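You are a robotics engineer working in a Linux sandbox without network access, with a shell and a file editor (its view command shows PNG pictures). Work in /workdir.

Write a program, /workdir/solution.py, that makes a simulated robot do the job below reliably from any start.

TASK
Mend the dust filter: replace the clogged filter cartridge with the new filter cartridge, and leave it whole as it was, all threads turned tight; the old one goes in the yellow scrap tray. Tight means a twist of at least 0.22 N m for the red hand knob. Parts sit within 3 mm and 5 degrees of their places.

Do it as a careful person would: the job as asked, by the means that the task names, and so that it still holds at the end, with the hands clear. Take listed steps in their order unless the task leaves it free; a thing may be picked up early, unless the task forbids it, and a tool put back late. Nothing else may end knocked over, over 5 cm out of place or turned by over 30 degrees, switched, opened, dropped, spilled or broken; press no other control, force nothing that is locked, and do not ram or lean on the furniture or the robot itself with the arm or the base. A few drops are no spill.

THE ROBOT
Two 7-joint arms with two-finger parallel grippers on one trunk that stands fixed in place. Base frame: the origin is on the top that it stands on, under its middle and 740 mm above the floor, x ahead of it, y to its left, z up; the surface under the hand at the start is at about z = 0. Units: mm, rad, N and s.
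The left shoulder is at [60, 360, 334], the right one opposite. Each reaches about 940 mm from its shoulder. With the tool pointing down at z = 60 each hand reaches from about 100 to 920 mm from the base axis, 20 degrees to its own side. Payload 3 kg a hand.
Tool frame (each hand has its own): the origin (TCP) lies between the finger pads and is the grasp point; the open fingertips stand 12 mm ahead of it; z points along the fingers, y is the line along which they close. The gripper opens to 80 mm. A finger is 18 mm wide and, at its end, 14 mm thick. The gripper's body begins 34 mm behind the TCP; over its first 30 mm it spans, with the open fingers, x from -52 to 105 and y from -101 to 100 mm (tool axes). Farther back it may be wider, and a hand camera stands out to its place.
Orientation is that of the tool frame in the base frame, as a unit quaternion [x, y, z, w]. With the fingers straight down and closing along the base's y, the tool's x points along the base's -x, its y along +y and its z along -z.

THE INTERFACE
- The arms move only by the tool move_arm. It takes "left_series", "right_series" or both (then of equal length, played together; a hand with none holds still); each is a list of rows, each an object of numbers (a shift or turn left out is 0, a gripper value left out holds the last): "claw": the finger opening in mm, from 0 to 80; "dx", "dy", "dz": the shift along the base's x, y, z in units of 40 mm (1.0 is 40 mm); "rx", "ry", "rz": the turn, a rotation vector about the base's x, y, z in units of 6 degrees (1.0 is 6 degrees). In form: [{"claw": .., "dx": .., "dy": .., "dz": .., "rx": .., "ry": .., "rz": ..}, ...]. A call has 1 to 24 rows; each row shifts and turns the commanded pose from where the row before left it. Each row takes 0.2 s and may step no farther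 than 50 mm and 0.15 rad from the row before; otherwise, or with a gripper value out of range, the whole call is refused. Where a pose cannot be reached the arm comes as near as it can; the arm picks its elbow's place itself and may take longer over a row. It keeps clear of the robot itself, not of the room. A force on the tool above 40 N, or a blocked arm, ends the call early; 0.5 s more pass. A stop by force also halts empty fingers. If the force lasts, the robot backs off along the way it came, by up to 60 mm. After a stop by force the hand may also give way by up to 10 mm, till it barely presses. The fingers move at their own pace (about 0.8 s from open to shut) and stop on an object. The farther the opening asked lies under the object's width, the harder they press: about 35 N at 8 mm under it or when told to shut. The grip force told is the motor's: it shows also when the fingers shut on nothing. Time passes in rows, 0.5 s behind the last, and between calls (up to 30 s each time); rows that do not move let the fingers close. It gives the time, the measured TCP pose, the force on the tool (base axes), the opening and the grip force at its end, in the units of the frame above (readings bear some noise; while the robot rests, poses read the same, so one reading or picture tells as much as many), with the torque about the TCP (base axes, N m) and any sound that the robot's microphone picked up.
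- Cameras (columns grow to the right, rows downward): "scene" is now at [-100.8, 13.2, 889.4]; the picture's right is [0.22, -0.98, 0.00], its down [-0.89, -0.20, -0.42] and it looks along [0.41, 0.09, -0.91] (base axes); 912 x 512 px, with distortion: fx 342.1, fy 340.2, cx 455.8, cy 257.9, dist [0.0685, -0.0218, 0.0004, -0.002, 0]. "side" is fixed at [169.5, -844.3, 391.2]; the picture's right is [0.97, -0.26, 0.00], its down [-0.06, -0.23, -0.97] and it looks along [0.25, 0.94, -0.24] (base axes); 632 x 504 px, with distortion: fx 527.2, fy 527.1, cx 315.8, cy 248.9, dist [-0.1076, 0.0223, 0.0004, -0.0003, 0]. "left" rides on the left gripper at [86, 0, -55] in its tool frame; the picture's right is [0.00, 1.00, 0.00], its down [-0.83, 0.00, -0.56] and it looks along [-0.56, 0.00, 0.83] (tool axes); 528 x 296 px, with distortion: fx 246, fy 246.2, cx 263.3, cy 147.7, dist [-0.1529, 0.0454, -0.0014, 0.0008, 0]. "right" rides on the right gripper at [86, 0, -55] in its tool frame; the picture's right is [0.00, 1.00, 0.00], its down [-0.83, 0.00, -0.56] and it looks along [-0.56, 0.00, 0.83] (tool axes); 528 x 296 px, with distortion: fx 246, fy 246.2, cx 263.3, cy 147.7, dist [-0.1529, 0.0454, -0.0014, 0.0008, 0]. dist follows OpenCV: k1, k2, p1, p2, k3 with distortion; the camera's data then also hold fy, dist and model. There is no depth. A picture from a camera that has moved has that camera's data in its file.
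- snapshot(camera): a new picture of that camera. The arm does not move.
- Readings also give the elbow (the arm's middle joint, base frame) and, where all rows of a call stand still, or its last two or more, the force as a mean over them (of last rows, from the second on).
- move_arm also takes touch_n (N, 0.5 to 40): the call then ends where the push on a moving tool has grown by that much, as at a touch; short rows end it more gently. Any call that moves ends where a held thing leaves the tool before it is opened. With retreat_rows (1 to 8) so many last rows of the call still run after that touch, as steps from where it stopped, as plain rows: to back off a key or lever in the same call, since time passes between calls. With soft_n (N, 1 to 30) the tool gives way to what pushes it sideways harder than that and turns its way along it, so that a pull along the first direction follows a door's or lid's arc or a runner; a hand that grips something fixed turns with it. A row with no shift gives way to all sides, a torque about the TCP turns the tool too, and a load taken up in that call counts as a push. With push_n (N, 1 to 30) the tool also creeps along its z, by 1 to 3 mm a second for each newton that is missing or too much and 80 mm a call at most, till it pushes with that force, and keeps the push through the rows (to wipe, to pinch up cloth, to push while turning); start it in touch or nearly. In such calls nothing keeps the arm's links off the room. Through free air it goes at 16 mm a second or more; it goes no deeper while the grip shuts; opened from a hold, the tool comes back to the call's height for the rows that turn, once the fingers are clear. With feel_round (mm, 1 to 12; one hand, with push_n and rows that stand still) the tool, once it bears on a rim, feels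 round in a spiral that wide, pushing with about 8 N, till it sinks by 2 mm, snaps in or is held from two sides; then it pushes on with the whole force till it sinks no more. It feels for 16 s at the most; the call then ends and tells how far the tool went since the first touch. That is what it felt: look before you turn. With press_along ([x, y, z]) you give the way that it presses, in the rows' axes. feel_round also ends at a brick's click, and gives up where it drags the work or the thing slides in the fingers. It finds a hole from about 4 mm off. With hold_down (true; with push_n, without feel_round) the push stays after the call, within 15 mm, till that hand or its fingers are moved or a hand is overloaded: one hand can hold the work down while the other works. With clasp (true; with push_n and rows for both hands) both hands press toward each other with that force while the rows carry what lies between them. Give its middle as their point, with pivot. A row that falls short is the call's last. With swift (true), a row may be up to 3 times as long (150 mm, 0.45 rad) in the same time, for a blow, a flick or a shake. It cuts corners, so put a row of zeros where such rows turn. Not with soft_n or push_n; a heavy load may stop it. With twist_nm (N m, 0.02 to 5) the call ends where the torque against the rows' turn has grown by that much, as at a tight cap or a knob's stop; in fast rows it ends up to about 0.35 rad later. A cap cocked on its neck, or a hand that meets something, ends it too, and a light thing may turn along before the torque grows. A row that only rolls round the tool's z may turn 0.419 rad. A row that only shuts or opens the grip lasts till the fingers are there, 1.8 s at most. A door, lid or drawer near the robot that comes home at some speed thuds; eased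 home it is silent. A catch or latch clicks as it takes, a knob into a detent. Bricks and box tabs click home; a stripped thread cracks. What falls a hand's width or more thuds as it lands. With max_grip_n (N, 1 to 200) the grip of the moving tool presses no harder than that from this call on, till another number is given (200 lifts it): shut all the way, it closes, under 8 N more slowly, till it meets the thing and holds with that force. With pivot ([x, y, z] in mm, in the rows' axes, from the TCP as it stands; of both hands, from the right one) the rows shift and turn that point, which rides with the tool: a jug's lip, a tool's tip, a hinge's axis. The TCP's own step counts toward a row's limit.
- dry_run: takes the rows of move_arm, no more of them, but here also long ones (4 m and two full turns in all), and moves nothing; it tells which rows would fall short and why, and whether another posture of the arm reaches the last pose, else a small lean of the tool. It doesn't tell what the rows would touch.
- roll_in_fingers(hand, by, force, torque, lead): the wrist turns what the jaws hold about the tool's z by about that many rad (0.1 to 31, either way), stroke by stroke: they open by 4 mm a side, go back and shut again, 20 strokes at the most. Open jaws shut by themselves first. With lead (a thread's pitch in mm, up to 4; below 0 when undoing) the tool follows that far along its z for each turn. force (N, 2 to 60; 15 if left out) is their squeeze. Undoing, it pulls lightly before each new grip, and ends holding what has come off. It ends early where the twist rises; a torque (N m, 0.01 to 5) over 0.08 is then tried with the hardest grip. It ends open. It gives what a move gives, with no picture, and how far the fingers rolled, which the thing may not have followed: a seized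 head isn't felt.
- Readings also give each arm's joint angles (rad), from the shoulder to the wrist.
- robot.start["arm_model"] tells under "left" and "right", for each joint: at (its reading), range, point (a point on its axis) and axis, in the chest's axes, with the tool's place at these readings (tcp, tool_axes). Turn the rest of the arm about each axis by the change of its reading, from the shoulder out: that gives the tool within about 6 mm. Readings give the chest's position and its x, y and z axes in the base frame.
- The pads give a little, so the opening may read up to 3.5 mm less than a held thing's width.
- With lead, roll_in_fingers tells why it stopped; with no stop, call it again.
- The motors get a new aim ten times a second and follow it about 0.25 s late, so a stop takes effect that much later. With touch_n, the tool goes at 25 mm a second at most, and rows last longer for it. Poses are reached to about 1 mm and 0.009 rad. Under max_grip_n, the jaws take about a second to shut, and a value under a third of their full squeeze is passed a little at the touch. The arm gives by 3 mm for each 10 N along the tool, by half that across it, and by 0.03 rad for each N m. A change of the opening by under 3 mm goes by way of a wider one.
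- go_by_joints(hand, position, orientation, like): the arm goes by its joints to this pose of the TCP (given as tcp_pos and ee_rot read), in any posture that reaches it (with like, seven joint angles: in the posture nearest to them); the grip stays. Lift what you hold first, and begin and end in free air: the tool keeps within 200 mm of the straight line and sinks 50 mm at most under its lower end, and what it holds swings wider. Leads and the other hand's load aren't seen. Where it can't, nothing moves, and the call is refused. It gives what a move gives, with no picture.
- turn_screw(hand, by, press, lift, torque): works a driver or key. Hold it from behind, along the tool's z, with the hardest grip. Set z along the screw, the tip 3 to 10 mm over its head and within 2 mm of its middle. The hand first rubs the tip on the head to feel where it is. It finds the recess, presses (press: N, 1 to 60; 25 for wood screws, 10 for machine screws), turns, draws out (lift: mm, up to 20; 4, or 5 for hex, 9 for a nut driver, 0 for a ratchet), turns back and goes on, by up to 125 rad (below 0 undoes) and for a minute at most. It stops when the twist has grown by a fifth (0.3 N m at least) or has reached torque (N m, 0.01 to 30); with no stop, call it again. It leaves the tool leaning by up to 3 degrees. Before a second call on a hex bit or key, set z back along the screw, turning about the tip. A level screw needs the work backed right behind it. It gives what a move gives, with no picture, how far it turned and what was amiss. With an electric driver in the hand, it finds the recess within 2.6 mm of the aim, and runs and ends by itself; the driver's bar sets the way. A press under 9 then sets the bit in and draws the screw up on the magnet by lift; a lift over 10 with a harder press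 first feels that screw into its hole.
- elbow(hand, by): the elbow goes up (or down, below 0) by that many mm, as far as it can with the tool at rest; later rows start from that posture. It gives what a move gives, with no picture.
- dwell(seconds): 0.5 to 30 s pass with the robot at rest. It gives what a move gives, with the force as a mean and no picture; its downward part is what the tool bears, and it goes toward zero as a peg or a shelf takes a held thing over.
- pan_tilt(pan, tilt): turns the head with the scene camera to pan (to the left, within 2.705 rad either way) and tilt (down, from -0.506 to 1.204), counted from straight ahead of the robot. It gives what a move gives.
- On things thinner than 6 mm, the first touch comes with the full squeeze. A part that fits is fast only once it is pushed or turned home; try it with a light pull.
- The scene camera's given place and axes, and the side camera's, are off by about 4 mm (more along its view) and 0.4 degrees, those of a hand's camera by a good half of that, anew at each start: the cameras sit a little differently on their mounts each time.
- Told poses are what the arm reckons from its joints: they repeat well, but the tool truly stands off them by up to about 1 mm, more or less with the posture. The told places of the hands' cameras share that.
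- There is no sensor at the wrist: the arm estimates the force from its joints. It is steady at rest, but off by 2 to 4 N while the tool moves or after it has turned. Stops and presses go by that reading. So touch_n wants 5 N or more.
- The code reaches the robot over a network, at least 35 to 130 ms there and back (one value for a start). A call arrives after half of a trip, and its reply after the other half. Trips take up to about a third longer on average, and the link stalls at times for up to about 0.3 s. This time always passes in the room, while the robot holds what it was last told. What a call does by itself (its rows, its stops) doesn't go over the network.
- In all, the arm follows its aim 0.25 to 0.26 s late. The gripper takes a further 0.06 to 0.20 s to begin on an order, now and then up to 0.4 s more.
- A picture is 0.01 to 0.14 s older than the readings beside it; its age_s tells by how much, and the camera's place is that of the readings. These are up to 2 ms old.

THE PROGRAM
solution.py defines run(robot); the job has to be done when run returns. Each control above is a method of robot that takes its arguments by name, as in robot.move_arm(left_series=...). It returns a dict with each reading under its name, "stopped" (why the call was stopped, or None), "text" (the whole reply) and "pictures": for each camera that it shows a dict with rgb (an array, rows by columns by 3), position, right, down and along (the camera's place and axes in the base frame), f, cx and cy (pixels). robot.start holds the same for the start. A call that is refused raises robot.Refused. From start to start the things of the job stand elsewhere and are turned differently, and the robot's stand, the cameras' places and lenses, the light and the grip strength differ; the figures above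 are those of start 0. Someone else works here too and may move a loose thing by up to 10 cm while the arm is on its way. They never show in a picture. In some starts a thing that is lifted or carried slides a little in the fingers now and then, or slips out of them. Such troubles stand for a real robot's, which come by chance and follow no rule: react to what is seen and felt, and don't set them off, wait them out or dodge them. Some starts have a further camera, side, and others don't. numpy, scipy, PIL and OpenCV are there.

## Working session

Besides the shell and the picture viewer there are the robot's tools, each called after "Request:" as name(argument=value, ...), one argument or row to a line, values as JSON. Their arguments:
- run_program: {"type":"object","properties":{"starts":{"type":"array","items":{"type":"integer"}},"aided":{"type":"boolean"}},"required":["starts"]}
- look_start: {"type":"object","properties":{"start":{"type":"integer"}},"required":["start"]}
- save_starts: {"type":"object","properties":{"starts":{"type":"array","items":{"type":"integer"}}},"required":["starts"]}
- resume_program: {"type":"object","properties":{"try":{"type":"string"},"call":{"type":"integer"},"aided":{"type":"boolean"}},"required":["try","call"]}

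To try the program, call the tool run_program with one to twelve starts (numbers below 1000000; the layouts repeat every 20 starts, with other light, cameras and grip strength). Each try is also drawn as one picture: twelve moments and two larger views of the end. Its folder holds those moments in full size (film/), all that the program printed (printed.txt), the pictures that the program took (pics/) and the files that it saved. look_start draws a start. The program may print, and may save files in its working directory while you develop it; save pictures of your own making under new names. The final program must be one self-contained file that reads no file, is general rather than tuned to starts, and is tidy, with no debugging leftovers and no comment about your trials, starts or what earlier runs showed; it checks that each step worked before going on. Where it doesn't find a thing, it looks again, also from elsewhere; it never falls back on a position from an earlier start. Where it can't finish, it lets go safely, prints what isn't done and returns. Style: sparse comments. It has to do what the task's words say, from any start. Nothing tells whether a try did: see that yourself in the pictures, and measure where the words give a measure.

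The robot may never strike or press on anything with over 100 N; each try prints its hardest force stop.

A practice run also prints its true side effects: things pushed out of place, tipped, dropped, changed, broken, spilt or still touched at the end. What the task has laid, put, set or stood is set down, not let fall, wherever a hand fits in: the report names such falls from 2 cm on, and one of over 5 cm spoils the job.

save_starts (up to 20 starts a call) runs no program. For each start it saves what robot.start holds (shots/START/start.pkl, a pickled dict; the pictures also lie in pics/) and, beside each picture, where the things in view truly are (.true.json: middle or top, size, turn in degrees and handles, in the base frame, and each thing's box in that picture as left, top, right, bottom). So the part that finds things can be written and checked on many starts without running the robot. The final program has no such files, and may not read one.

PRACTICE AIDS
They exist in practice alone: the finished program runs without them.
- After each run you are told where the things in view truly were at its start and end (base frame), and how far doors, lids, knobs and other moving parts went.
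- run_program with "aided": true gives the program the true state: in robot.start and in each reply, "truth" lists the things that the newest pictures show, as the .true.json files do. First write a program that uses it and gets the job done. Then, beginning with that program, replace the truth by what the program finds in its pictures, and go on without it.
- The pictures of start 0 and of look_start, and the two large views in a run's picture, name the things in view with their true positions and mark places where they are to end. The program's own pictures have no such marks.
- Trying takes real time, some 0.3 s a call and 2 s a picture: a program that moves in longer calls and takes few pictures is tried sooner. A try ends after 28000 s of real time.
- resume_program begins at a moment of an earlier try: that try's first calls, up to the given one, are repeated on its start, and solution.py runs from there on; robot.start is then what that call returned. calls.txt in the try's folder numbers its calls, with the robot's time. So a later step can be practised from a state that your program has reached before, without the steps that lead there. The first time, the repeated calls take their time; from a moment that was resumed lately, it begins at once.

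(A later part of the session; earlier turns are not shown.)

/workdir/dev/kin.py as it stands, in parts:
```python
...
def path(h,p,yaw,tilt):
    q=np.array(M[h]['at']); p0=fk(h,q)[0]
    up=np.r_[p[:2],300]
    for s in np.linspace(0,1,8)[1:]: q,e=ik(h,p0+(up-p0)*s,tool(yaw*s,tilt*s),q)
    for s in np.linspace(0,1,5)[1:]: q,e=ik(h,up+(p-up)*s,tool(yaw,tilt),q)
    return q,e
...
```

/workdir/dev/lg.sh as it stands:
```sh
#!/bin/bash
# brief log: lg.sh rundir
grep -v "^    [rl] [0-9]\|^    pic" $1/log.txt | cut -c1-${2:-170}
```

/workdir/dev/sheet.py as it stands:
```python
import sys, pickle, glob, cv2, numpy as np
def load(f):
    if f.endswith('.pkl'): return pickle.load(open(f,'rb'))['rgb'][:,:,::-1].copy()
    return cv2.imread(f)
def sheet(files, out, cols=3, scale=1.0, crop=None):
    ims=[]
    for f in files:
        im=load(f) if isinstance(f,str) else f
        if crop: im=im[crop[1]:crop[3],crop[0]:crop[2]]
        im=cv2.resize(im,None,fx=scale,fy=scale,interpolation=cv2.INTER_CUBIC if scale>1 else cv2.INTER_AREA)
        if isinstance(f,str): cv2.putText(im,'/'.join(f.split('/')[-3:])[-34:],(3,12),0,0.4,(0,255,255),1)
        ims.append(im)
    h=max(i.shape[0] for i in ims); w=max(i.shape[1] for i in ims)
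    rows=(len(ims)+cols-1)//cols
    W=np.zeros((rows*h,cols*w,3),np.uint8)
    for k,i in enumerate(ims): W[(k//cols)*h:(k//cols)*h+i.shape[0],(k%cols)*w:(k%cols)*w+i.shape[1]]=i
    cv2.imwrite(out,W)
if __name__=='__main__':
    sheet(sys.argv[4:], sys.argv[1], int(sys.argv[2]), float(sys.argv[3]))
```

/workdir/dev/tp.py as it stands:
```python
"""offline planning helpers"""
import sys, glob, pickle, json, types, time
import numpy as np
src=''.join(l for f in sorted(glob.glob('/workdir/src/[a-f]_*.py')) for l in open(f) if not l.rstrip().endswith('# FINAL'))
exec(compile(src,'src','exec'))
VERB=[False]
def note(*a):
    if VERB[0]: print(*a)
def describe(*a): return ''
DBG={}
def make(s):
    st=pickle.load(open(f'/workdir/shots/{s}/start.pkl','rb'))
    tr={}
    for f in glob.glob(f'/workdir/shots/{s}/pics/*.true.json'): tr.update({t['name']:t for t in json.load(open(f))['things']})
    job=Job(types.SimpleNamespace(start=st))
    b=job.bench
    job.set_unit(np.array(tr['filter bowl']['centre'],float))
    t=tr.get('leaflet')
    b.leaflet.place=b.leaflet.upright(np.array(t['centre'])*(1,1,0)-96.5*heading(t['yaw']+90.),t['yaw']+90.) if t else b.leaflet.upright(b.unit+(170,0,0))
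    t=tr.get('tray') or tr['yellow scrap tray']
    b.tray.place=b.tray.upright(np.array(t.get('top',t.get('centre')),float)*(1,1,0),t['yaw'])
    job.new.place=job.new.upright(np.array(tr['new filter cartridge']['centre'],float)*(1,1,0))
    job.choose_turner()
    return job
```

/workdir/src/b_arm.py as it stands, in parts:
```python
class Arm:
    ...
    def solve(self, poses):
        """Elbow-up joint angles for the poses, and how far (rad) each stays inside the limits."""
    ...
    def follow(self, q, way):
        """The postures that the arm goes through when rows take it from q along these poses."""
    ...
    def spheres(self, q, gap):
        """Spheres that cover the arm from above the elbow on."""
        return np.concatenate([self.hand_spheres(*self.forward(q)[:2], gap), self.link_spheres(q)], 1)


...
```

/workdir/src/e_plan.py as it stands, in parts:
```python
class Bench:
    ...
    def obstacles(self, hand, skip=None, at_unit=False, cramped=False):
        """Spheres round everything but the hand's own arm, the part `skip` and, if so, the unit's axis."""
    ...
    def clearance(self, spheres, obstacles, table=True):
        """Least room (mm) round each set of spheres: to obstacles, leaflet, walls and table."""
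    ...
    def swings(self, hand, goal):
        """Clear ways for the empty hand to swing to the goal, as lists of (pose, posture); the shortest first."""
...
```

```bash
cd /workdir; echo == 18; grep -A26 "INJECT drop" runs/037_start18/log.txt | cut -c1-200 | grep -v pic | head -8; grep -B14 -A8 -m1 "no clear way" runs/037_start18/log.txt | cut -c1-220; echo == 1; dev/lg.sh runs/037_start1 150 | grep "INJECT\|stance\|drag" | head -12; echo == 16; grep -B2 -A2 "stopped in" runs/037_start16/log.txt | cut -c1-260
```

```text
== 18
INJECT drop bowl [ 41. 108. 138.  -4.  65.] [227. -38.   0.]
    r 181.7 [40.5, 107.6, 138.4, -4.2, 64.8] e [-0.8, -0.3, 0.4, -0.3, -0.2] F [0.2, -1.8, 1.5] T 0.11 g 79.3 q [1.2, 0.4, 0.1, 2.3, 1.1, 1.3, 0.5]   
    r 186.0 [328.9, -380.0, 401.0, -0.2, 34.0] e [-1.1, 0.0, 1.0, -0.2, -0.0] F [0.7, -2.4, 0.3] T 0.15 g 79.3 q [0.6, -0.6, -0.6, 2.4, -0.2, 1.9, 0.2]   
RETRY the bowl slipped out of the fingers (injected) 186.0 25.1
    r 187.7 [329.6, -200.2, 400.2, 0.1, 33.9] e [0.0, 0.0, 0.0, 0.0, 0.0] F [0.1, -2.5, 0.8] T 0.09 g 79.3 q [0.4, -0.4, 0.0, 2.3, 0.2, 1.8, 0.4] {'swing': [-0.0, -0.0, 0.0, -0.0, 0.0, 0.0, -0.0]}  
    r 188.7 [329.9, -200.2, 400.2, -0.1, 33.9] e [-0.1, -0.2, 0.2, -0.1, -0.1] F [0.0, -1.3, 1.8] T -0.02 g 79.3 q [0.4, -0.4, 0.0, 2.3, 0.2, 1.8, 0.4]   
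    l 190.3 [329.8, 200.1, 399.7, -0.0, 33.7] e [0.0, 0.0, 0.0, 0.0, 0.0] F [-0.1, 0.3, -2.4] T -0.24 g 80.1 q [0.4, -0.4, 0.0, 2.3, 0.2, 1.8, 0.4] {'swing': [-0.0, -0.0, 0.0, 0.0, -0.0, -0.0, -0.0]} 
    l 191.3 [330.0, 200.3, 400.4, 0.0, 34.2] e [0.0, 0.3, 0.4, 0.0, 0.2] F [-0.7, -0.4, -2.3] T -0.12 g 80.1 q [0.4, -0.4, 0.0, 2.3, 0.2, 1.8, 0.4]   
    l 253.5 [96.3, 163.8, 105.4, 9.4, 62.2] e [-0.2, 0.3, -0.3, 0.2, 0.2] F [1.4, -2.4, -1.6] T -0.24 g 61.6 q [0.6, 0.0, 0.1, 2.9, 0.9, 1.2, 0.1]   
    l 256.6 [96.2, 163.5, 43.6, 9.4, 62.2] e [-0.3, -0.0, -0.4, 0.2, 0.2] F [-1.9, -0.8, 0.6] T 0.11 g 61.6 q [0.6, 0.3, 0.1, 2.8, 0.9, 1.0, -0.0] {'touch_n': 10}  
    l 258.2 [96.2, 163.6, 43.6, 9.4, 62.3] e [-0.3, 0.1, -0.4, 0.2, 0.3] F [-1.9, -0.9, 0.7] T 0.0 g 39.0 q [0.6, 0.3, 0.1, 2.8, 0.9, 1.0, -0.0] {'max_grip_n': 200}  
  plan clogged cartridge 1.45 ('left', [269.0, 238.0, 68.0, -40.0, 55.0], [267.0, 237.0, 68.0, -40.0, 55.0])
  plan new cartridge 3.32 ('right', [231.0, -246.0, 64.0, 10.0, 55.0], [227.0, -38.0, 104.0, 10.0, 55.0])
  parking bowl 1.0 [127.0, 42.0, 108.0, -241.0, -28.0]
    l 272.2 [95.7, 163.6, 127.9, 9.3, 62.1] e [-0.8, 0.1, -0.0, 0.2, 0.1] F [-1.1, -0.3, -1.6] T -0.19 g 39.0 q [0.6, -0.1, 0.1, 3.0, 0.8, 1.2, 0.2]   
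    l 277.9 [114.6, 86.5, 127.3, -148.6, 5.2] e [-12.4, 44.8, -0.6, 92.2, 33.2] F [-0.1, 4.2, 0.7] T -0.17 g 39.0 q [2.0, -0.4, -0.8, 3.0, -0.8, 0.6, -0.7]   
    l 281.3 [126.1, 42.0, 128.2, -241.2, -27.7] e [-0.9, 0.3, 0.3, -0.3, 0.3] F [-1.4, 2.4, -2.0] T -0.33 g 39.0 q [2.8, -0.7, -1.6, 2.6, -0.6, 1.1, -2.4]   
    l 283.0 [126.4, 41.8, 109.7, -241.2, -28.3] e [-0.6, 0.1, 21.8, -0.3, -0.3] F [1.6, 1.0, -1.7] T 0.07 g 38.7 q [2.9, -1.1, -1.7, 2.6, -0.9, 1.4, -2.2] {'touch_n': 8} stopped in row 2 (left hand): the force on the too
  down bowl 1.8
    l 284.0 [126.4, 41.8, 109.7, -241.1, -28.1] e [0.0, 0.0, 0.0, 0.1, 0.2] F [1.6, 1.3, -0.6] T 0.02 g 61.9 q [2.9, -1.1, -1.7, 2.6, -0.9, 1.4, -2.2]   
    l 285.2 [126.7, 42.0, 154.9, -241.1, -27.9] e [0.3, 0.2, 0.2, 0.1, 0.3] F [0.6, 0.4, 0.6] T -0.13 g 61.9 q [2.8, -1.1, -1.5, 2.6, -0.8, 1.4, -2.2]   
    l 287.0 [126.2, 41.9, 300.0, -241.1, -27.8] e [-0.2, 0.1, 0.0, 0.1, 0.5] F [1.6, 0.7, 0.9] T -0.14 g 61.9 q [2.7, -1.1, -1.2, 2.4, -0.6, 1.7, -2.2]   
RETRY there is no clear way for the left hand 218.6 287.0
    l 288.2 [126.3, 41.9, 299.7, -241.2, -28.1] e [0.1, 0.0, -0.3, -0.1, -0.3] F [1.3, -0.1, 0.4] T -0.01 g 79.8 q [2.7, -1.1, -1.2, 2.4, -0.6, 1.7, -2.2] {'max_grip_n': 200}  
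    l 289.0 [126.3, 41.9, 299.7, -241.2, -28.1] e [0.1, 0.0, -0.3, -0.1, -0.3] F [1.3, -0.1, 0.5] T -0.01 g 79.8 q [2.7, -1.1, -1.2, 2.4, -0.6, 1.7, -2.2]   
RETRY there is no clear way for the left hand 218.6 289.0
RETRY there is no clear way for the left hand 218.6 289.0
RETRY there is no clear way for the left hand 218.6 289.0
RETRY there is no clear way for the left hand 218.6 289.0
RETRY there is no clear way for the left hand 218.6 289.0
RETRY there is no clear way for the left hand 218.6 289.0
== 1
INJECT drop clogged cartridge [ 70. 139.  93. 230.  25.] [328. -88.   0.]
  stance clogged cartridge [40.7, 105.6, 37.5] slant 0 spin 32 fit 0.77 ERR [-1.3, 1.6, 0.0] tilt 0 dspin 13
  stance clogged cartridge [40.8, 105.6, 37.5] slant 0 spin 19 fit 0.77 ERR [-1.2, 1.6, 0.0] tilt 0 dspin 0
  stance clogged cartridge [40.9, 105.4, 37.5] slant 0 spin 25 fit 0.78 ERR [-1.1, 1.4, 0.0] tilt 0 dspin 6
  stance clogged cartridge [40.7, 105.5, 37.5] slant 0 spin -7 fit 0.77 ERR [-1.3, 1.5, 0.0] tilt 0 dspin -26
  stance clogged cartridge [40.6, 105.7, 37.5] slant 0 spin 47 fit 0.78 ERR [-1.4, 1.7, 0.0] tilt 0 dspin 28
  stance clogged cartridge [40.7, 105.5, 37.5] slant 0 spin 21 fit 0.77 ERR [-1.3, 1.5, 0.0] tilt 0 dspin 2
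  stance clogged cartridge [40.7, 105.7, 37.5] slant 0 spin -9 fit 0.77 ERR [-1.3, 1.7, 0.0] tilt 0 dspin -28
  stance clogged cartridge [40.8, 105.5, 37.5] slant 0 spin 20 fit 0.78 ERR [-1.2, 1.5, 0.0] tilt 0 dspin 1
  stance clogged cartridge [40.5, 105.7, 37.5] slant 0 spin -1 fit 0.77 ERR [-1.5, 1.7, 0.0] tilt 0 dspin -20
  stance clogged cartridge [40.9, 105.5, 37.5] slant 0 spin 23 fit 0.77 ERR [-1.1, 1.5, 0.0] tilt 0 dspin 4
  stance clogged cartridge [40.7, 105.6, 37.5] slant 0 spin 49 fit 0.77 ERR [-1.3, 1.6, 0.0] tilt 0 dspin 30
== 16
INJECT drop knob [-20.  93.  45.  40.  25.] [327.  12.   0.]
    r 154.2 [-22.8, 96.7, 45.8, 39.8, 24.6] e [-4.1, 5.6, -0.2, -0.3, -0.4] F [-10.9, 13.2, -1.8] T -0.19 g 76.5 q [1.0, 0.5, 0.6, 2.3, 0.1, 0.6, 0.8]   
    r 155.1 [-23.9, 96.9, 52.7, 39.6, 24.5] e [-353.9, 476.9, -347.3, 39.6, -9.5] F [-2.9, 2.2, 0.2] T -0.12 g 72.6 q [1.0, 0.5, 0.6, 2.3, 0.1, 0.6, 0.8]  stopped in row 2 (right hand): the force on the tool passed its limit at 48 N (the reading 
RETRY the knob slipped out of the fingers (injected) 155.1 24.9
    r 156.0 [-24.9, 98.3, 53.3, 39.4, 24.5] e [-1.0, 1.4, 0.6, -0.2, -0.0] F [-4.4, 6.1, -0.5] T -0.05 g 78.4 q [1.0, 0.5, 0.6, 2.3, 0.1, 0.6, 0.8] {'max_grip_n': 200}  
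--
    r 201.9 [326.6, 11.8, 295.8, 54.0, 29.8] e [-0.8, -0.3, 0.8, -0.0, -0.2] F [0.4, 1.8, -2.2] T -0.17 g 39.4 q [0.9, 0.1, 0.1, 2.0, -0.0, 1.6, 0.0]   
    r 205.1 [166.5, 71.6, 143.9, 54.1, 29.8] e [-0.4, -0.2, 0.8, 0.1, -0.2] F [0.4, -0.8, -2.1] T 0.02 g 39.4 q [1.1, 0.3, 0.2, 2.2, 0.1, 1.2, 0.3]   
    r 207.4 [166.4, 71.9, 107.8, 54.0, 29.8] e [-0.5, 0.1, 19.7, -0.0, -0.2] F [0.2, 0.1, 1.0] T -0.11 g 39.4 q [1.1, 0.3, 0.2, 2.2, 0.1, 1.1, 0.3] {'touch_n': 8} stopped in row 3 (right hand): the force on the tool changed by as much as was asked; the  
  down bowl -0.3
    r 208.4 [166.4, 71.9, 107.7, 54.0, 29.8] e [0.0, 0.0, -0.1, 0.0, 0.0] F [0.0, 0.2, 0.2] T -0.07 g 61.4 q [1.1, 0.3, 0.2, 2.2, 0.1, 1.1, 0.3]   
--
    l 234.8 [404.2, 328.3, 122.1, -19.9, 55.2] e [0.5, -0.0, 0.6, 0.1, 0.2] F [-0.5, 0.0, -0.7] T 0.09 g 54.7 q [0.4, 0.4, -0.2, 2.2, -0.1, 1.5, -0.2]   
    l 235.5 [404.0, 328.4, 113.5, -19.9, 55.2] e [0.3, 0.1, 0.5, 0.1, 0.2] F [-0.7, 0.8, -0.2] T 0.17 g 54.7 q [0.4, 0.4, -0.2, 2.2, -0.1, 1.5, -0.2]   
    l 238.3 [403.8, 329.3, 67.4, -19.9, 55.2] e [0.1, 1.0, 19.4, 0.1, 0.2] F [0.4, -0.4, -0.9] T -0.01 g 54.4 q [0.4, 0.5, -0.2, 2.2, -0.1, 1.4, -0.2] {'touch_n': 8} stopped in row 4 (left hand): the force on the tool changed by as much as was asked; the c 
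  down clogged cartridge -0.6
    l 239.4 [403.8, 329.3, 67.4, -19.9, 55.2] e [0.0, 0.0, 0.0, 0.0, 0.0] F [0.6, -0.2, -0.3] T -0.01 g 77.4 q [0.4, 0.5, -0.2, 2.2, -0.1, 1.4, -0.2]   
--
    r 263.7 [327.7, 11.8, 250.9, 40.0, 55.0] e [0.7, 0.4, -0.0, -0.0, 0.0] F [0.1, -0.9, -1.2] T -0.16 g 53.8 q [0.8, 0.4, 0.1, 1.7, 0.1, 1.9, 0.2]   
    r 264.5 [326.7, 11.8, 250.8, 40.0, 54.9] e [0.1, 0.4, -0.2, -0.0, -0.1] F [1.3, -1.7, -0.5] T -0.15 g 53.8 q [0.8, 0.4, 0.1, 1.7, 0.1, 1.9, 0.2]   
    r 271.3 [326.5, 12.5, 104.2, 39.9, 55.0] e [-0.1, 1.1, 15.2, -0.1, -0.0] F [-1.1, 2.7, 0.0] T 0.18 g 53.8 q [0.8, 0.7, 0.1, 1.8, 0.1, 1.7, 0.2] {'touch_n': 10} stopped in row 9 (right hand): the force on the tool changed by as much as was asked; the  
  seat new cartridge 0.2
    r 272.3 [326.8, 11.4, 104.3, 40.0, 55.0] e [0.3, -1.1, 0.1, 0.1, 0.1] F [-1.1, 2.7, -0.9] T 0.24 g 76.8 q [0.8, 0.7, 0.1, 1.8, 0.1, 1.7, 0.2]   
--
  load bowl [166.2, 71.2, 56.0] slant 0 spin 47 fit 0.63 ERR [-0.8, 0.2, 2.0] tilt 0 dspin -6 [ 1.1 -0.1 -1.7]
    r 289.6 [166.1, 71.4, 143.2, -10.0, 29.9] e [0.1, 0.4, 0.0, 0.0, -0.1] F [0.8, 0.4, -2.0] T -0.1 g 39.0 q [1.1, 0.1, 0.1, 2.5, 0.7, 0.8, 0.8]   
    r 292.3 [268.1, 42.2, 295.2, -10.1, 29.8] e [-58.8, 30.4, 0.2, -0.1, -0.2] F [0.4, 0.1, 0.1] T -0.12 g 0.0 q [0.9, -0.1, 0.0, 2.3, 0.5, 1.2, 0.9]  stopped in row 11 (right hand): the held thing left the tool; the commanded pose is now th ['heard: thud']
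RETRY the bowl slipped out of the fingers 292.3 245.9
    r 293.5 [266.7, 42.4, 295.1, -10.0, 29.8] e [-1.4, 0.2, -0.1, 0.1, 0.0] F [0.1, 0.3, 0.8] T -0.1 g 0.0 q [0.9, -0.1, 0.0, 2.3, 0.5, 1.2, 0.9]   
--
    r 346.1 [326.7, 12.2, 295.0, 90.0, 29.9] e [-0.4, 0.1, 0.1, 0.0, -0.1] F [0.5, -0.4, -0.3] T -0.17 g 39.4 q [1.0, 0.0, 0.0, 2.1, -0.2, 1.5, -0.4]   
    r 346.8 [326.6, 11.4, 295.9, 90.0, 29.9] e [-0.6, -0.5, 0.9, 0.0, -0.1] F [-0.1, -0.2, -0.3] T -0.18 g 39.4 q [1.0, 0.0, 0.0, 2.1, -0.2, 1.5, -0.4]   
    r 353.8 [326.9, 12.4, 147.5, 89.9, 29.9] e [-0.3, 0.5, 14.5, -0.1, -0.1] F [0.3, 1.7, 0.1] T 0.15 g 39.4 q [1.1, 0.3, -0.1, 2.2, -0.3, 1.1, -0.4] {'touch_n': 10} stopped in row 9 (right hand): the force on the tool changed by as much as was asked; the  
  seat bowl -0.5
    r 354.8 [326.9, 12.3, 147.4, 89.9, 29.9] e [0.0, -0.1, -0.1, 0.0, 0.0] F [0.7, 1.5, -0.7] T 0.15 g 61.4 q [1.1, 0.3, -0.1, 2.2, -0.3, 1.1, -0.4]   
```

```bash
cd /workdir; grep -n "^RETRY\|^STEP" runs/037_start6/log.txt | head -8; sed -n 74,84p runs/037_start6/log.txt | cut -c1-250; grep -i -m3 "passed its limit" runs/037_start6/calls.txt | cut -c1-500; dev/lg.sh runs/037_start6 150 | grep -B16 -m1 "no hand gets at the knob";  dev/lg.sh runs/037_start6 150 | grep -A12 -m2 "plan knob 0 None" | tail -22
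```

```text
1:STEP find the filter 0.0
35:STEP find the tray and the new cartridge 30.8
38:STEP gauge the seated knob 30.8
49:STEP take the knob off 44.4
85:RETRY the knob slipped out of the fingers 139.5 23.3
114:RETRY the knob was lost while undoing it 175.8 156.2
142:RETRY the knob was lost while undoing it 210.9 189.7
171:RETRY the knob was lost while undoing it 245.6 224.7
    r 109.1 [276.4, -38.4, 167.3, 199.1, -0.0] e [-0.9, -0.9, -3.0, 0.2, -0.0] F [-6.1, 2.1, -10.4] T -0.22 g 41.6 q [1.2, -0.2, -0.3, 2.8, -0.1, 0.6, -2.4]   
    r 113.5 [277.4, -38.2, 167.6, 18.6, 0.1] e [0.1, -0.7, 1.3, -0.3, 0.1] F [-1.3, -0.9, -0.5] T -0.04 g 41.3 q [0.9, -0.2, 0.1, 2.8, 0.0, 0.5, 0.6]   
    r 115.9 [276.6, -38.0, 168.1, 199.3, 0.1] e [-0.7, -0.5, -2.8, 0.4, 0.1] F [-6.2, 6.5, -11.6] T -0.13 g 41.3 q [1.2, -0.2, -0.3, 2.8, -0.1, 0.6, -2.4]   
    r 120.4 [277.6, -37.4, 168.9, 18.9, 0.0] e [0.3, 0.1, 2.0, -0.0, 0.0] F [-0.8, -0.8, -0.6] T 0.07 g 41.5 q [0.9, -0.2, 0.1, 2.8, 0.0, 0.6, 0.6]   
    r 122.8 [276.1, -38.4, 169.3, 199.1, 0.0] e [-1.2, -0.9, -2.2, 0.2, 0.0] F [-7.2, 2.7, -11.4] T -0.1 g 41.5 q [1.3, -0.2, -0.3, 2.8, -0.1, 0.6, -2.4]   
    r 127.1 [277.2, -38.2, 169.1, 18.8, 0.1] e [-0.1, -0.7, 1.6, -0.2, 0.1] F [-1.3, -1.4, -1.0] T -0.1 g 41.3 q [0.9, -0.2, 0.0, 2.8, 0.0, 0.6, 0.6]   
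    r 129.4 [276.5, -37.7, 169.9, 199.3, -0.0] e [-0.8, -0.2, -2.2, 0.4, -0.0] F [-3.8, 7.0, -11.2] T -0.12 g 41.3 q [1.3, -0.2, -0.3, 2.8, -0.1, 0.6, -2.4]   
    r 133.7 [277.0, -37.5, 170.0, 18.9, 0.2] e [-0.3, 0.0, 1.9, -0.0, 0.2] F [-0.1, -1.0, 0.5] T -0.19 g 41.3 q [0.9, -0.2, 0.0, 2.8, 0.0, 0.6, 0.6]   
    r 136.1 [277.0, -38.2, 174.7, 198.9, 0.2] e [-0.3, -0.7, 1.9, -0.0, 0.2] F [-3.1, 0.8, -2.4] T -0.03 g 41.3 q [1.3, -0.2, -0.3, 2.8, -0.1, 0.6, -2.4]   
  parking knob 1.38 [198.0, 82.0, 16.0, -1.0, 0.0]
    r 139.5 [277.1, -37.6, 205.4, 198.8, 0.2] e [-0.2, -0.1, 2.4, -0.2, 0.2] F [-4.1, 1.3, -2.7] T -0.24 g 0.0 q [1.3, -0.3, -0.3, 2.7, -0.1, 0.7, -2.4]  stopped in row 2 (right hand): the held thing left the tool; the commanded pose is now the 
  sighted knob [64.7, -67.7, 12.0] slant 0 spin 32 fit 0.61 ERR [-3.6, -0.8, 0.0] tilt 0 dspin -2
  stance knob [65.9, -67.7, 12.0] slant 0 spin 34 fit 0.82 ERR [-2.4, -0.7, 0.0] tilt 0 dspin 0
  askew knob [66.7, -67.3, 14.2] slant 2 spin 34 fit 0.86 ERR [-1.6, -0.4, 2.2] tilt 0 dspin 0
  plan knob 0 None
  locate knob [68.2, -67.4, 12.0] slant 0 spin 107 fit 0.83 ERR [-0.1, -0.4, 0.0] tilt 0 dspin 0
  pinpoint knob [68.3, -67.4, 12.0] slant 0 spin 107 fit 0.83 ERR [-0.0, -0.5, 0.0] tilt 0 dspin 0
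  loose knob -0.32 right [68.0, -67.0, 17.0, -19.0, 46.0] 16 45 1
  parking knob 1.61 [138.0, 82.0, 18.0, 21.0, 45.0]
  down knob -0.1
  plan knob 0 None
  locate knob [137.5, 83.8, 12.0] slant 0 spin 146 fit 0.91 ERR [-0.3, 0.3, 0.0] tilt 0 dspin 0
  pinpoint knob [137.6, 83.7, 12.0] slant 0 spin 146 fit 0.91 ERR [-0.3, 0.2, 0.0] tilt 0 dspin 0
  loose knob 0.6 right [138.0, 84.0, 17.0, 3.0, 16.0] 16 16 0
  parking knob 1.72 [158.0, 102.0, 17.0, 3.0, 16.0]
  down knob -0.2
  plan knob 0 None
RETRY no hand gets at the knob 637.3 577.6
  plan knob 0 None
  drag knob True rank 13 left [ 67. -27.  35. -35.  40.] [ -0. -45.   0.]
RETRY no hand could take the knob where it was 444.7 469.6
  sighted knob [64.1, -71.0, 12.0] slant 0 spin 32 fit 0.59 ERR [-3.2, -1.1, 0.0] tilt 0 dspin 0
  stance knob [65.4, -70.5, 12.0] slant 0 spin 32 fit 0.83 ERR [-1.9, -0.6, 0.0] tilt 0 dspin 0
  askew knob [66.2, -70.4, 14.4] slant 2 spin 32 fit 0.85 ERR [-1.0, -0.4, 2.4] tilt 0 dspin 0
  plan knob 0 None
   refused it found no way there; nothing moved
   refused it found no way there; nothing moved
   refused it found no way there; nothing moved
RETRY the left hand did not get through 501.7 509.9
  sighted knob [64.4, -72.2, 12.0] slant 0 spin 28 fit 0.60 ERR [-2.8, -2.2, 0.0] tilt 0 dspin -4
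  stance knob [65.2, -70.7, 12.0] slant 0 spin 32 fit 0.86 ERR [-2.0, -0.7, 0.0] tilt 0 dspin 0
  askew knob [65.9, -70.8, 13.8] slant 2 spin 32 fit 0.87 ERR [-1.4, -0.8, 1.8] tilt 0 dspin 0
  plan knob 0 None
  drag knob True rank 3 left [ 66. -71.  36. -17.  20.] [ 39. -23.   0.]
RETRY no hand could take the knob where it was 539.0 565.8
  sighted knob [64.7, -67.7, 12.0] slant 0 spin 32 fit 0.61 ERR [-3.6, -0.8, 0.0] tilt 0 dspin -2
  stance knob [65.9, -67.7, 12.0] slant 0 spin 34 fit 0.82 ERR [-2.4, -0.7, 0.0] tilt 0 dspin 0
```

```bash
cd /workdir; grep -n "pic\|stance knob\|locate knob" runs/037_start6/log.txt | grep -A9 -B4 -m1 "stance knob \[157.7" | cut -c1-120; grep -m1 "  unit" runs/037_start6/log.txt; grep "  calib" runs/037_start6/log.txt | cut -c1-120
```

```text
492:    pic 70 left survey
498:    pic 71 right inspect knob
500:    pic 72 right inspect knob
502:    pic 73 right inspect knob
503:  stance knob [157.7, 102.7, 12.0] slant 180 spin -140 fit 0.75 ERR [-0.2, 0.2, 0.0] tilt 0 dspin 0
508:    pic 74 right approach knob
509:  locate knob [149.6, 102.3, 12.0] slant 180 spin -69 fit 0.51 ERR [-8.2, -0.1, 0.0] tilt 0 dspin 0
515:    pic 75 right survey
518:    pic 76 left survey
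524:    pic 77 right inspect knob
526:    pic 78 right inspect knob
528:    pic 79 right inspect knob
529:  stance knob [157.6, 102.8, 12.0] slant 180 spin -141 fit 0.75 ERR [-0.2, 0.4, 0.0] tilt 0 dspin 0
534:    pic 80 right approach knob
  unit [277.5, -38.1, 94.0] slant 0 spin 0 fit 1.00 ERR [0.5, -0.1, 0.0] tilt 0 dspin 18 [[0.2, -2.1, 1.3, -0.1, 0.2, 0.1], [-2.4, 0.2, -3.1, -0.1, 0.1, 0.1]] right 11.340608922697967
  calib [278.8, -40.7, 160.0] slant 0 spin 52 fit 0.75 ERR [1.8, -2.7, 0.0] tilt 0 dspin -1
  calib [273.5, -39.0, 160.0] slant 0 spin 56 fit 0.61 ERR [-3.5, -1.0, 0.0] tilt 0 dspin 2
  calib [278.0, -34.4, 160.0] slant 0 spin 55 fit 0.60 ERR [1.0, 3.6, 0.0] tilt 0 dspin 1
  calib [275.3, -40.0, 160.0] slant 0 spin 126 fit 0.89 ERR [-1.7, -2.0, 0.0] tilt 0 dspin 0
  calib [274.4, -36.3, 160.0] slant 0 spin 53 fit 0.86 ERR [-2.6, 1.7, 0.0] tilt 0 dspin 0
  calib [277.9, -35.5, 160.0] slant 0 spin 54 fit 0.87 ERR [0.9, 2.5, 0.0] tilt 0 dspin 0
```

```bash
cd /workdir; python3 dev/sheet.py /tmp/s.png 2 1.3 runs/037_start6/s07[1234].pkl; sed -n 497,502p runs/037_start6/log.txt | cut -c1-90; dev/lg.sh runs/037_start6 150 | grep -A26 -m1 "INJECT" | grep -v "askew\|sighted"; grep -m1 -A6 "passed its limit" runs/037_start6/calls.txt | cut -c1-300; sed -n 60,66p runs/037_start6/calls.txt | cut -c1-200
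```

```text
    r 656.2 [155.0, 104.0, 263.2, 150.5, 0.1] e [0.2, 0.8, -0.8, 0.0, 0.1] F [-2.8, 1.5, -
    pic 71 right inspect knob
    r 658.0 [154.5, 104.1, 263.3, 60.3, -0.0] e [-0.3, 0.9, -0.7, -0.2, -0.0] F [-2.2, 1.5
    pic 72 right inspect knob
    r 659.7 [155.2, 104.1, 263.5, -29.7, -0.3] e [0.4, 0.9, -0.5, -0.1, -0.3] F [1.1, 0.3,
    pic 73 right inspect knob
INJECT drop knob [ 69. -30.  47.   8.   0.] [278. -38.   0.]
RETRY the knob slipped out of the fingers (injected) 302.6 258.8
  stance knob [65.0, -25.5, 12.0] slant 0 spin 104 fit 0.76 ERR [-2.3, 0.5, 0.0] tilt 0 dspin 0
STEP take the bowl off 324.7
  locate bowl [277.1, -37.5, 94.0] slant 0 spin 0 fit 0.50 ERR [0.1, 0.5, 0.0] tilt 0 dspin 18
  pinpoint bowl [277.1, -37.3, 94.0] slant 0 spin 0 fit 0.50 ERR [0.1, 0.7, 0.0] tilt 0 dspin 18
  loose bowl 1.01 right [277.0, -37.0, 148.0, 54.0, 30.0] 108 30 0
  plan clogged cartridge 2.32 ('left', [278.0, -38.0, 104.0, -40.0, 55.0], [293.0, 249.0, 68.0, -50.0, 55.0])
  plan new cartridge 3.3 ('right', [242.0, -324.0, 64.0, 20.0, 55.0], [278.0, -38.0, 104.0, 20.0, 55.0])
  parking bowl 2.13 [158.0, 62.0, 109.0, 54.0, 30.0]
  down bowl -0.4
STEP put the clogged cartridge in the tray 349.7
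  plan clogged cartridge 2.32 ('left', [278.0, -38.0, 104.0, -40.0, 55.0], [293.0, 249.0, 68.0, -50.0, 55.0])
  plan clogged cartridge 2.32 ('left', [278.0, -38.0, 104.0, -40.0, 55.0], [293.0, 249.0, 68.0, -50.0, 55.0])
  locate clogged cartridge [277.9, -38.6, 77.5] slant 0 spin -21 fit 0.69 ERR [0.9, -0.6, 0.0] tilt 0 dspin -3
  pinpoint clogged cartridge [277.9, -38.6, 77.5] slant 0 spin -21 fit 0.69 ERR [0.9, -0.6, 0.0] tilt 0 dspin -3
  down clogged cartridge -0.6
  locate clogged cartridge [294.7, 248.7, 41.5] slant 0 spin -11 fit 0.78 ERR [1.7, -1.3, 0.0] tilt 0 dspin 15
  pinpoint clogged cartridge [294.7, 248.7, 41.5] slant 0 spin -11 fit 0.78 ERR [1.7, -1.3, 0.0] tilt 0 dspin 15
  tray [291.6, 248.1, 17.5] slant 0 spin 91 fit 0.63 ERR [-0.4, 1.1, 0.0] tilt 0 dspin 35
STEP clear the way 379.2
STEP fit the new cartridge 379.2
  plan new cartridge 3.3 ('right', [242.0, -324.0, 64.0, 20.0, 55.0], [278.0, -38.0, 104.0, 20.0, 55.0])
  plan new cartridge 3.3 ('right', [242.0, -324.0, 64.0, 20.0, 55.0], [278.0, -38.0, 104.0, 20.0, 55.0])
  plan new cartridge 3.3 ('right', [242.0, -324.0, 64.0, 20.0, 55.0], [278.0, -38.0, 104.0, 20.0, 55.0])
60 127.1 s move_arm
61 129.4 s move_arm
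62 133.7 s move_arm
63 136.1 s move_arm
64 139.5 s move_arm
65 140.7 s move_arm
66 141.6 s move_arm
```

View /tmp/s.png

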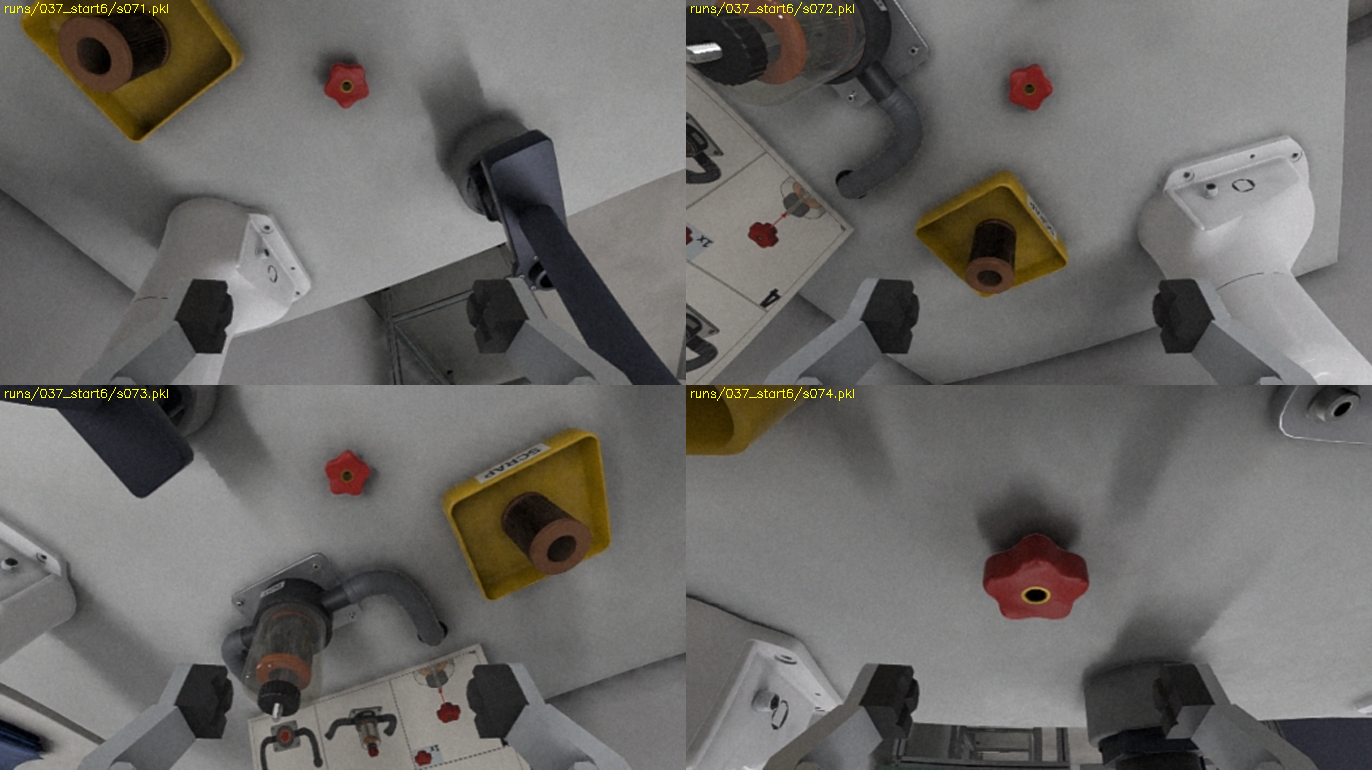

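```bash
cd /workdir; grep -c "lost while undoing" runs/0[23]*/log.txt | grep -v ":0"; grep -l "RETRY the knob slipped out of the fingers [0-9]" runs/0[23]*/log.txt | wc -l; grep -B4 -A5 -m3 "refused it found" runs/037_start6/log.txt | cut -c1-240 | head -24; grep -A9 "drag knob True rank 3" runs/037_start6/log.txt | cut -c1-200; dev/lg.sh runs/037_start10 120 | grep "stance bowl\|drag"
cat > /tmp/a.py <<'E'
import sys; sys.path.insert(0,'dev')
from tp import *
job=make(18); h=job.hands[1]; b=job.bench; b.leaflet_width=420
h.joints=np.array([2.7,-1.1,-1.2,2.4,-0.6,1.7,-2.2]); h.pose=h.aim=np.array([126.2,41.9,300.0,-241.1,-27.8])
obs=b.obstacles(h)
print('here',b.clearance(h.arm.spheres(h.joints[None],80),obs), len(list(islice(b.swings(h,h.rest.astype(float)),2))))
for goal in (h.rest, np.array([330,200,400,0,34.])):
    P=h.arm.follow(h.joints,[h.aim,goal]); print(b.clearance(h.arm.spheres(P,80),obs).min(), P[-1].round(1))
end=h.arm.solve(h.rest)[0][0]; rng=np.random.default_rng(0); n=0
for mid in np.clip(rng.normal((h.joints+end)/2,0.5,(120,7)),h.arm.low+.15,h.arm.high-.15):
    P=np.vstack([np.linspace(h.joints,mid,20),np.linspace(mid,end,20)])
    n+= b.clearance(h.arm.spheres(P,80),obs).min()>12
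print('joint stops',n)
E
python3 /tmp/a.py
```

```text
runs/037_start6/log.txt:3
10
  plan knob 0 None
    r 499.1 [246.2, -133.8, 299.8, -18.8, 49.5] e [-0.6, -0.5, -0.2, 0.0, -0.5] F [1.5, -2.2, -1.3] T 0.07 g 80.0 q [0.5, -0.4, 0.0, 2.6, 0.6, 1.6, 0.6]   
    r 500.7 [329.9, -379.9, 400.1, -0.1, 34.0] e [0.0, 0.0, 0.0, 0.0, 0.0] F [2.0, -2.1, -0.8] T 0.14 g 80.0 q [-0.0, -0.5, 0.0, 2.4, -0.0, 1.9, -0.0] {'swing': [0.0, -0.0, -0.0, -0.0, 0.0, -0.0, 0.0]}  
    r 501.7 [330.1, -379.7, 400.0, 0.0, 34.0] e [0.1, 0.3, 0.0, 0.0, -0.0] F [2.0, -1.9, -0.4] T 0.19 g 80.0 q [-0.0, -0.5, 0.0, 2.4, -0.0, 1.9, -0.0]   
   refused it found no way there; nothing moved
    l 504.0 [246.8, 122.6, 372.6, -27.5, 34.2] e [0.0, 0.0, 0.0, 0.0, 0.0] F [0.1, -0.8, 0.5] T -0.05 g 80.0 q [0.8, -0.4, 0.0, 2.4, 0.2, 1.8, 0.3] {'swing': [-0.0, -0.0, 0.0, 0.0, 0.0, -0.0, -0.0]}  
   refused it found no way there; nothing moved
    l 505.1 [250.4, 182.3, 371.3, -18.2, 45.7] e [0.0, 0.0, 0.0, 0.0, 0.0] F [-1.0, -1.0, 0.7] T -0.13 g 80.0 q [0.6, -0.4, 0.0, 2.4, 0.2, 1.9, 0.2] {'swing': [-0.0, -0.0, 0.0, -0.0, 0.0, 0.0, -0.0]}  
   refused it found no way there; nothing moved
    l 507.0 [236.2, 122.5, 367.7, -12.4, 54.1] e [0.0, 0.0, 0.0, 0.0, 0.0] F [1.3, 0.6, 0.6] T 0.08 g 80.0 q [0.6, -0.3, 0.1, 2.3, 0.4, 2.0, 0.4] {'swing': [-0.1, -0.0, 0.1, 0.0, 0.0, 0.0, -0.0]}  
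    l 508.9 [79.1, -81.6, 299.7, -40.0, 46.0] e [0.0, 0.0, 0.0, 0.0, 0.0] F [-0.5, -0.6, -0.1] T -0.03 g 80.0 q [1.3, 0.1, 0.1, 2.0, 0.4, 1.7, 0.5] {'swing': [-0.1, -0.0, 0.1, 0.0, -0.0, -0.0, 0.0]}  
    l 509.9 [79.0, -81.5, 299.7, -39.8, 45.9] e [-0.2, 0.6, 235.3, 0.1, -0.1] F [-0.7, -1.0, -0.1] T -0.09 g 80.0 q [1.3, 0.1, 0.1, 2.0, 0.4, 1.7, 0.5]   ['left hand out of reach, approached as far as the arm can: row 2 (row 2: the arm woul
RETRY the left hand did not get through 501.7 509.9
    l 512.2 [329.5, 201.3, 399.8, 0.0, 34.0] e [0.0, 0.0, 0.0, 0.0, 0.0] F [0.8, -1.2, 1.7] T -0.11 g 80.0 q [0.4, -0.4, 0.0, 2.3, 0.2, 1.8, 0.4] {'swing': [-0.0, -0.0, 0.0, 0.0, 0.0, 0.0, -0.0]}  
  drag knob True rank 3 left [ 66. -71.  36. -17.  20.] [ 39. -23.   0.]
    l 552.3 [77.8, -76.1, 120.1, -17.6, 20.4] e [0.2, -1.5, 1.4, -0.3, 0.4] F [-0.6, -1.0, 1.7] T -0.05 g 80.0 q [0.3, 0.3, 1.1, 2.5, 0.0, 0.6, 1.1]   
    l 553.6 [78.5, -75.6, 119.6, -17.4, 20.3] e [0.9, -0.5, 0.5, -0.1, 0.3] F [-1.0, -0.4, 1.2] T -0.06 g 0.0 q [0.3, 0.3, 1.1, 2.5, 0.0, 0.6, 1.1] {'max_grip_n': 200}  
    l 555.0 [66.4, -72.4, 58.0, -17.6, 20.3] e [0.2, -1.4, 0.2, -0.3, 0.3] F [0.1, 0.4, 0.4] T 0.06 g 0.0 q [0.5, 0.5, 0.8, 2.5, -0.1, 0.5, 1.2]   
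    l 556.7 [67.2, -72.4, 38.8, -17.4, 20.2] e [1.0, -1.4, 15.0, -0.1, 0.2] F [-0.9, -1.6, 0.8] T 0.0 g 2.9 q [0.6, 0.5, 0.8, 2.5, -0.2, 0.4, 1.2] {'touch_n': 7} stopped in row 2 (left hand): the forc
    l 558.9 [106.0, -94.2, 30.9, -17.4, 20.3] e [-0.2, 0.7, -7.9, -0.0, 0.1] F [-1.4, 0.3, 0.5] T 0.03 g 0.0 q [0.6, 0.6, 0.7, 2.4, -0.2, 0.5, 1.1] {'push_n': 7, 'press_along': [0, 0, -1]}  
    l 564.2 [270.7, 246.1, 373.2, -5.0, 30.4] e [-59.3, -133.9, -26.8, -5.0, -3.6] F [0.3, -1.2, 1.3] T -0.13 g 0.0 q [0.1, -0.7, 0.2, 2.5, 0.2, 1.8, 0.1]   
    l 565.8 [330.4, 379.6, 400.3, 0.3, 34.0] e [0.4, -0.4, 0.3, 0.3, -0.0] F [0.2, -0.5, 0.8] T -0.11 g 0.0 q [-0.1, -0.5, 0.0, 2.4, -0.0, 1.9, -0.1]   
RETRY no hand could take the knob where it was 539.0 565.8
    l 566.8 [330.3, 379.4, 400.2, 0.3, 34.0] e [-0.1, -0.2, -0.1, -0.0, -0.0] F [-0.7, -0.1, 1.8] T -0.12 g 22.0 q [-0.1, -0.5, 0.0, 2.4, -0.0, 1.9, -0.1] {'max_grip_n': 200}  
  stance bowl [45.9, 160.4, 40.0] slant 90 spin -49 fit 0.56 ERR [-3.1, 0.4, 0.0] tilt 90 dspin 14
  drag bowl True rank 1 right [ 39. 151.  90. -34.  40.] [32. 31.  0.]
  stance bowl [61.6, 174.9, 40.0] slant 90 spin -48 fit 0.55 ERR [-2.4, 0.9, 0.0] tilt 90 dspin 15
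  drag bowl True rank 0 right [ 56. 167.  90. 127. -35.] [44. 11.  0.]
  stance bowl [66.1, 149.5, 40.0] slant 90 spin -49 fit 0.58 ERR [-2.9, 0.5, 0.0] tilt 90 dspin 14
  drag bowl True rank 0 right [ 60. 141.  90. 126. -35.] [12. 43.  0.]
  stance bowl [61.7, 171.4, 40.0] slant 90 spin -48 fit 0.54 ERR [-3.3, 1.4, 0.0] tilt 90 dspin 15
  drag bowl True rank 2 right [ 56. 162.  89. -35.  62.] [32. 32.  0.]
  stance bowl [53.6, 163.8, 40.0] slant 90 spin -49 fit 0.56 ERR [-2.4, 0.8, 0.0] tilt 90 dspin 14
  drag bowl True rank 5 right [ 48. 156.  90. 127. -35.] [12. 43.  0.]
  stance bowl [61.9, 190.3, 40.0] slant 90 spin -51 fit 0.56 ERR [-1.1, -1.7, 0.0] tilt 90 dspin 14
  stance bowl [50.5, 184.7, 40.0] slant 90 spin -52 fit 0.56 ERR [-3.5, 1.7, 0.0] tilt 90 dspin 14
  stance bowl [303.3, -301.9, 54.0] slant 0 spin -100 fit 0.51 ERR [0.3, 0.1, 0.0] tilt 0 dspin 16
here [-1.1842026] 0
-189.0421405126878 [ 0.8 -0.7 -0.7  2.3 -0.2  1.9  0.3]
-153.17883103226535 [ 1.2 -0.6 -0.7  2.3  0.   1.8  0.7]
joint stops 0
```

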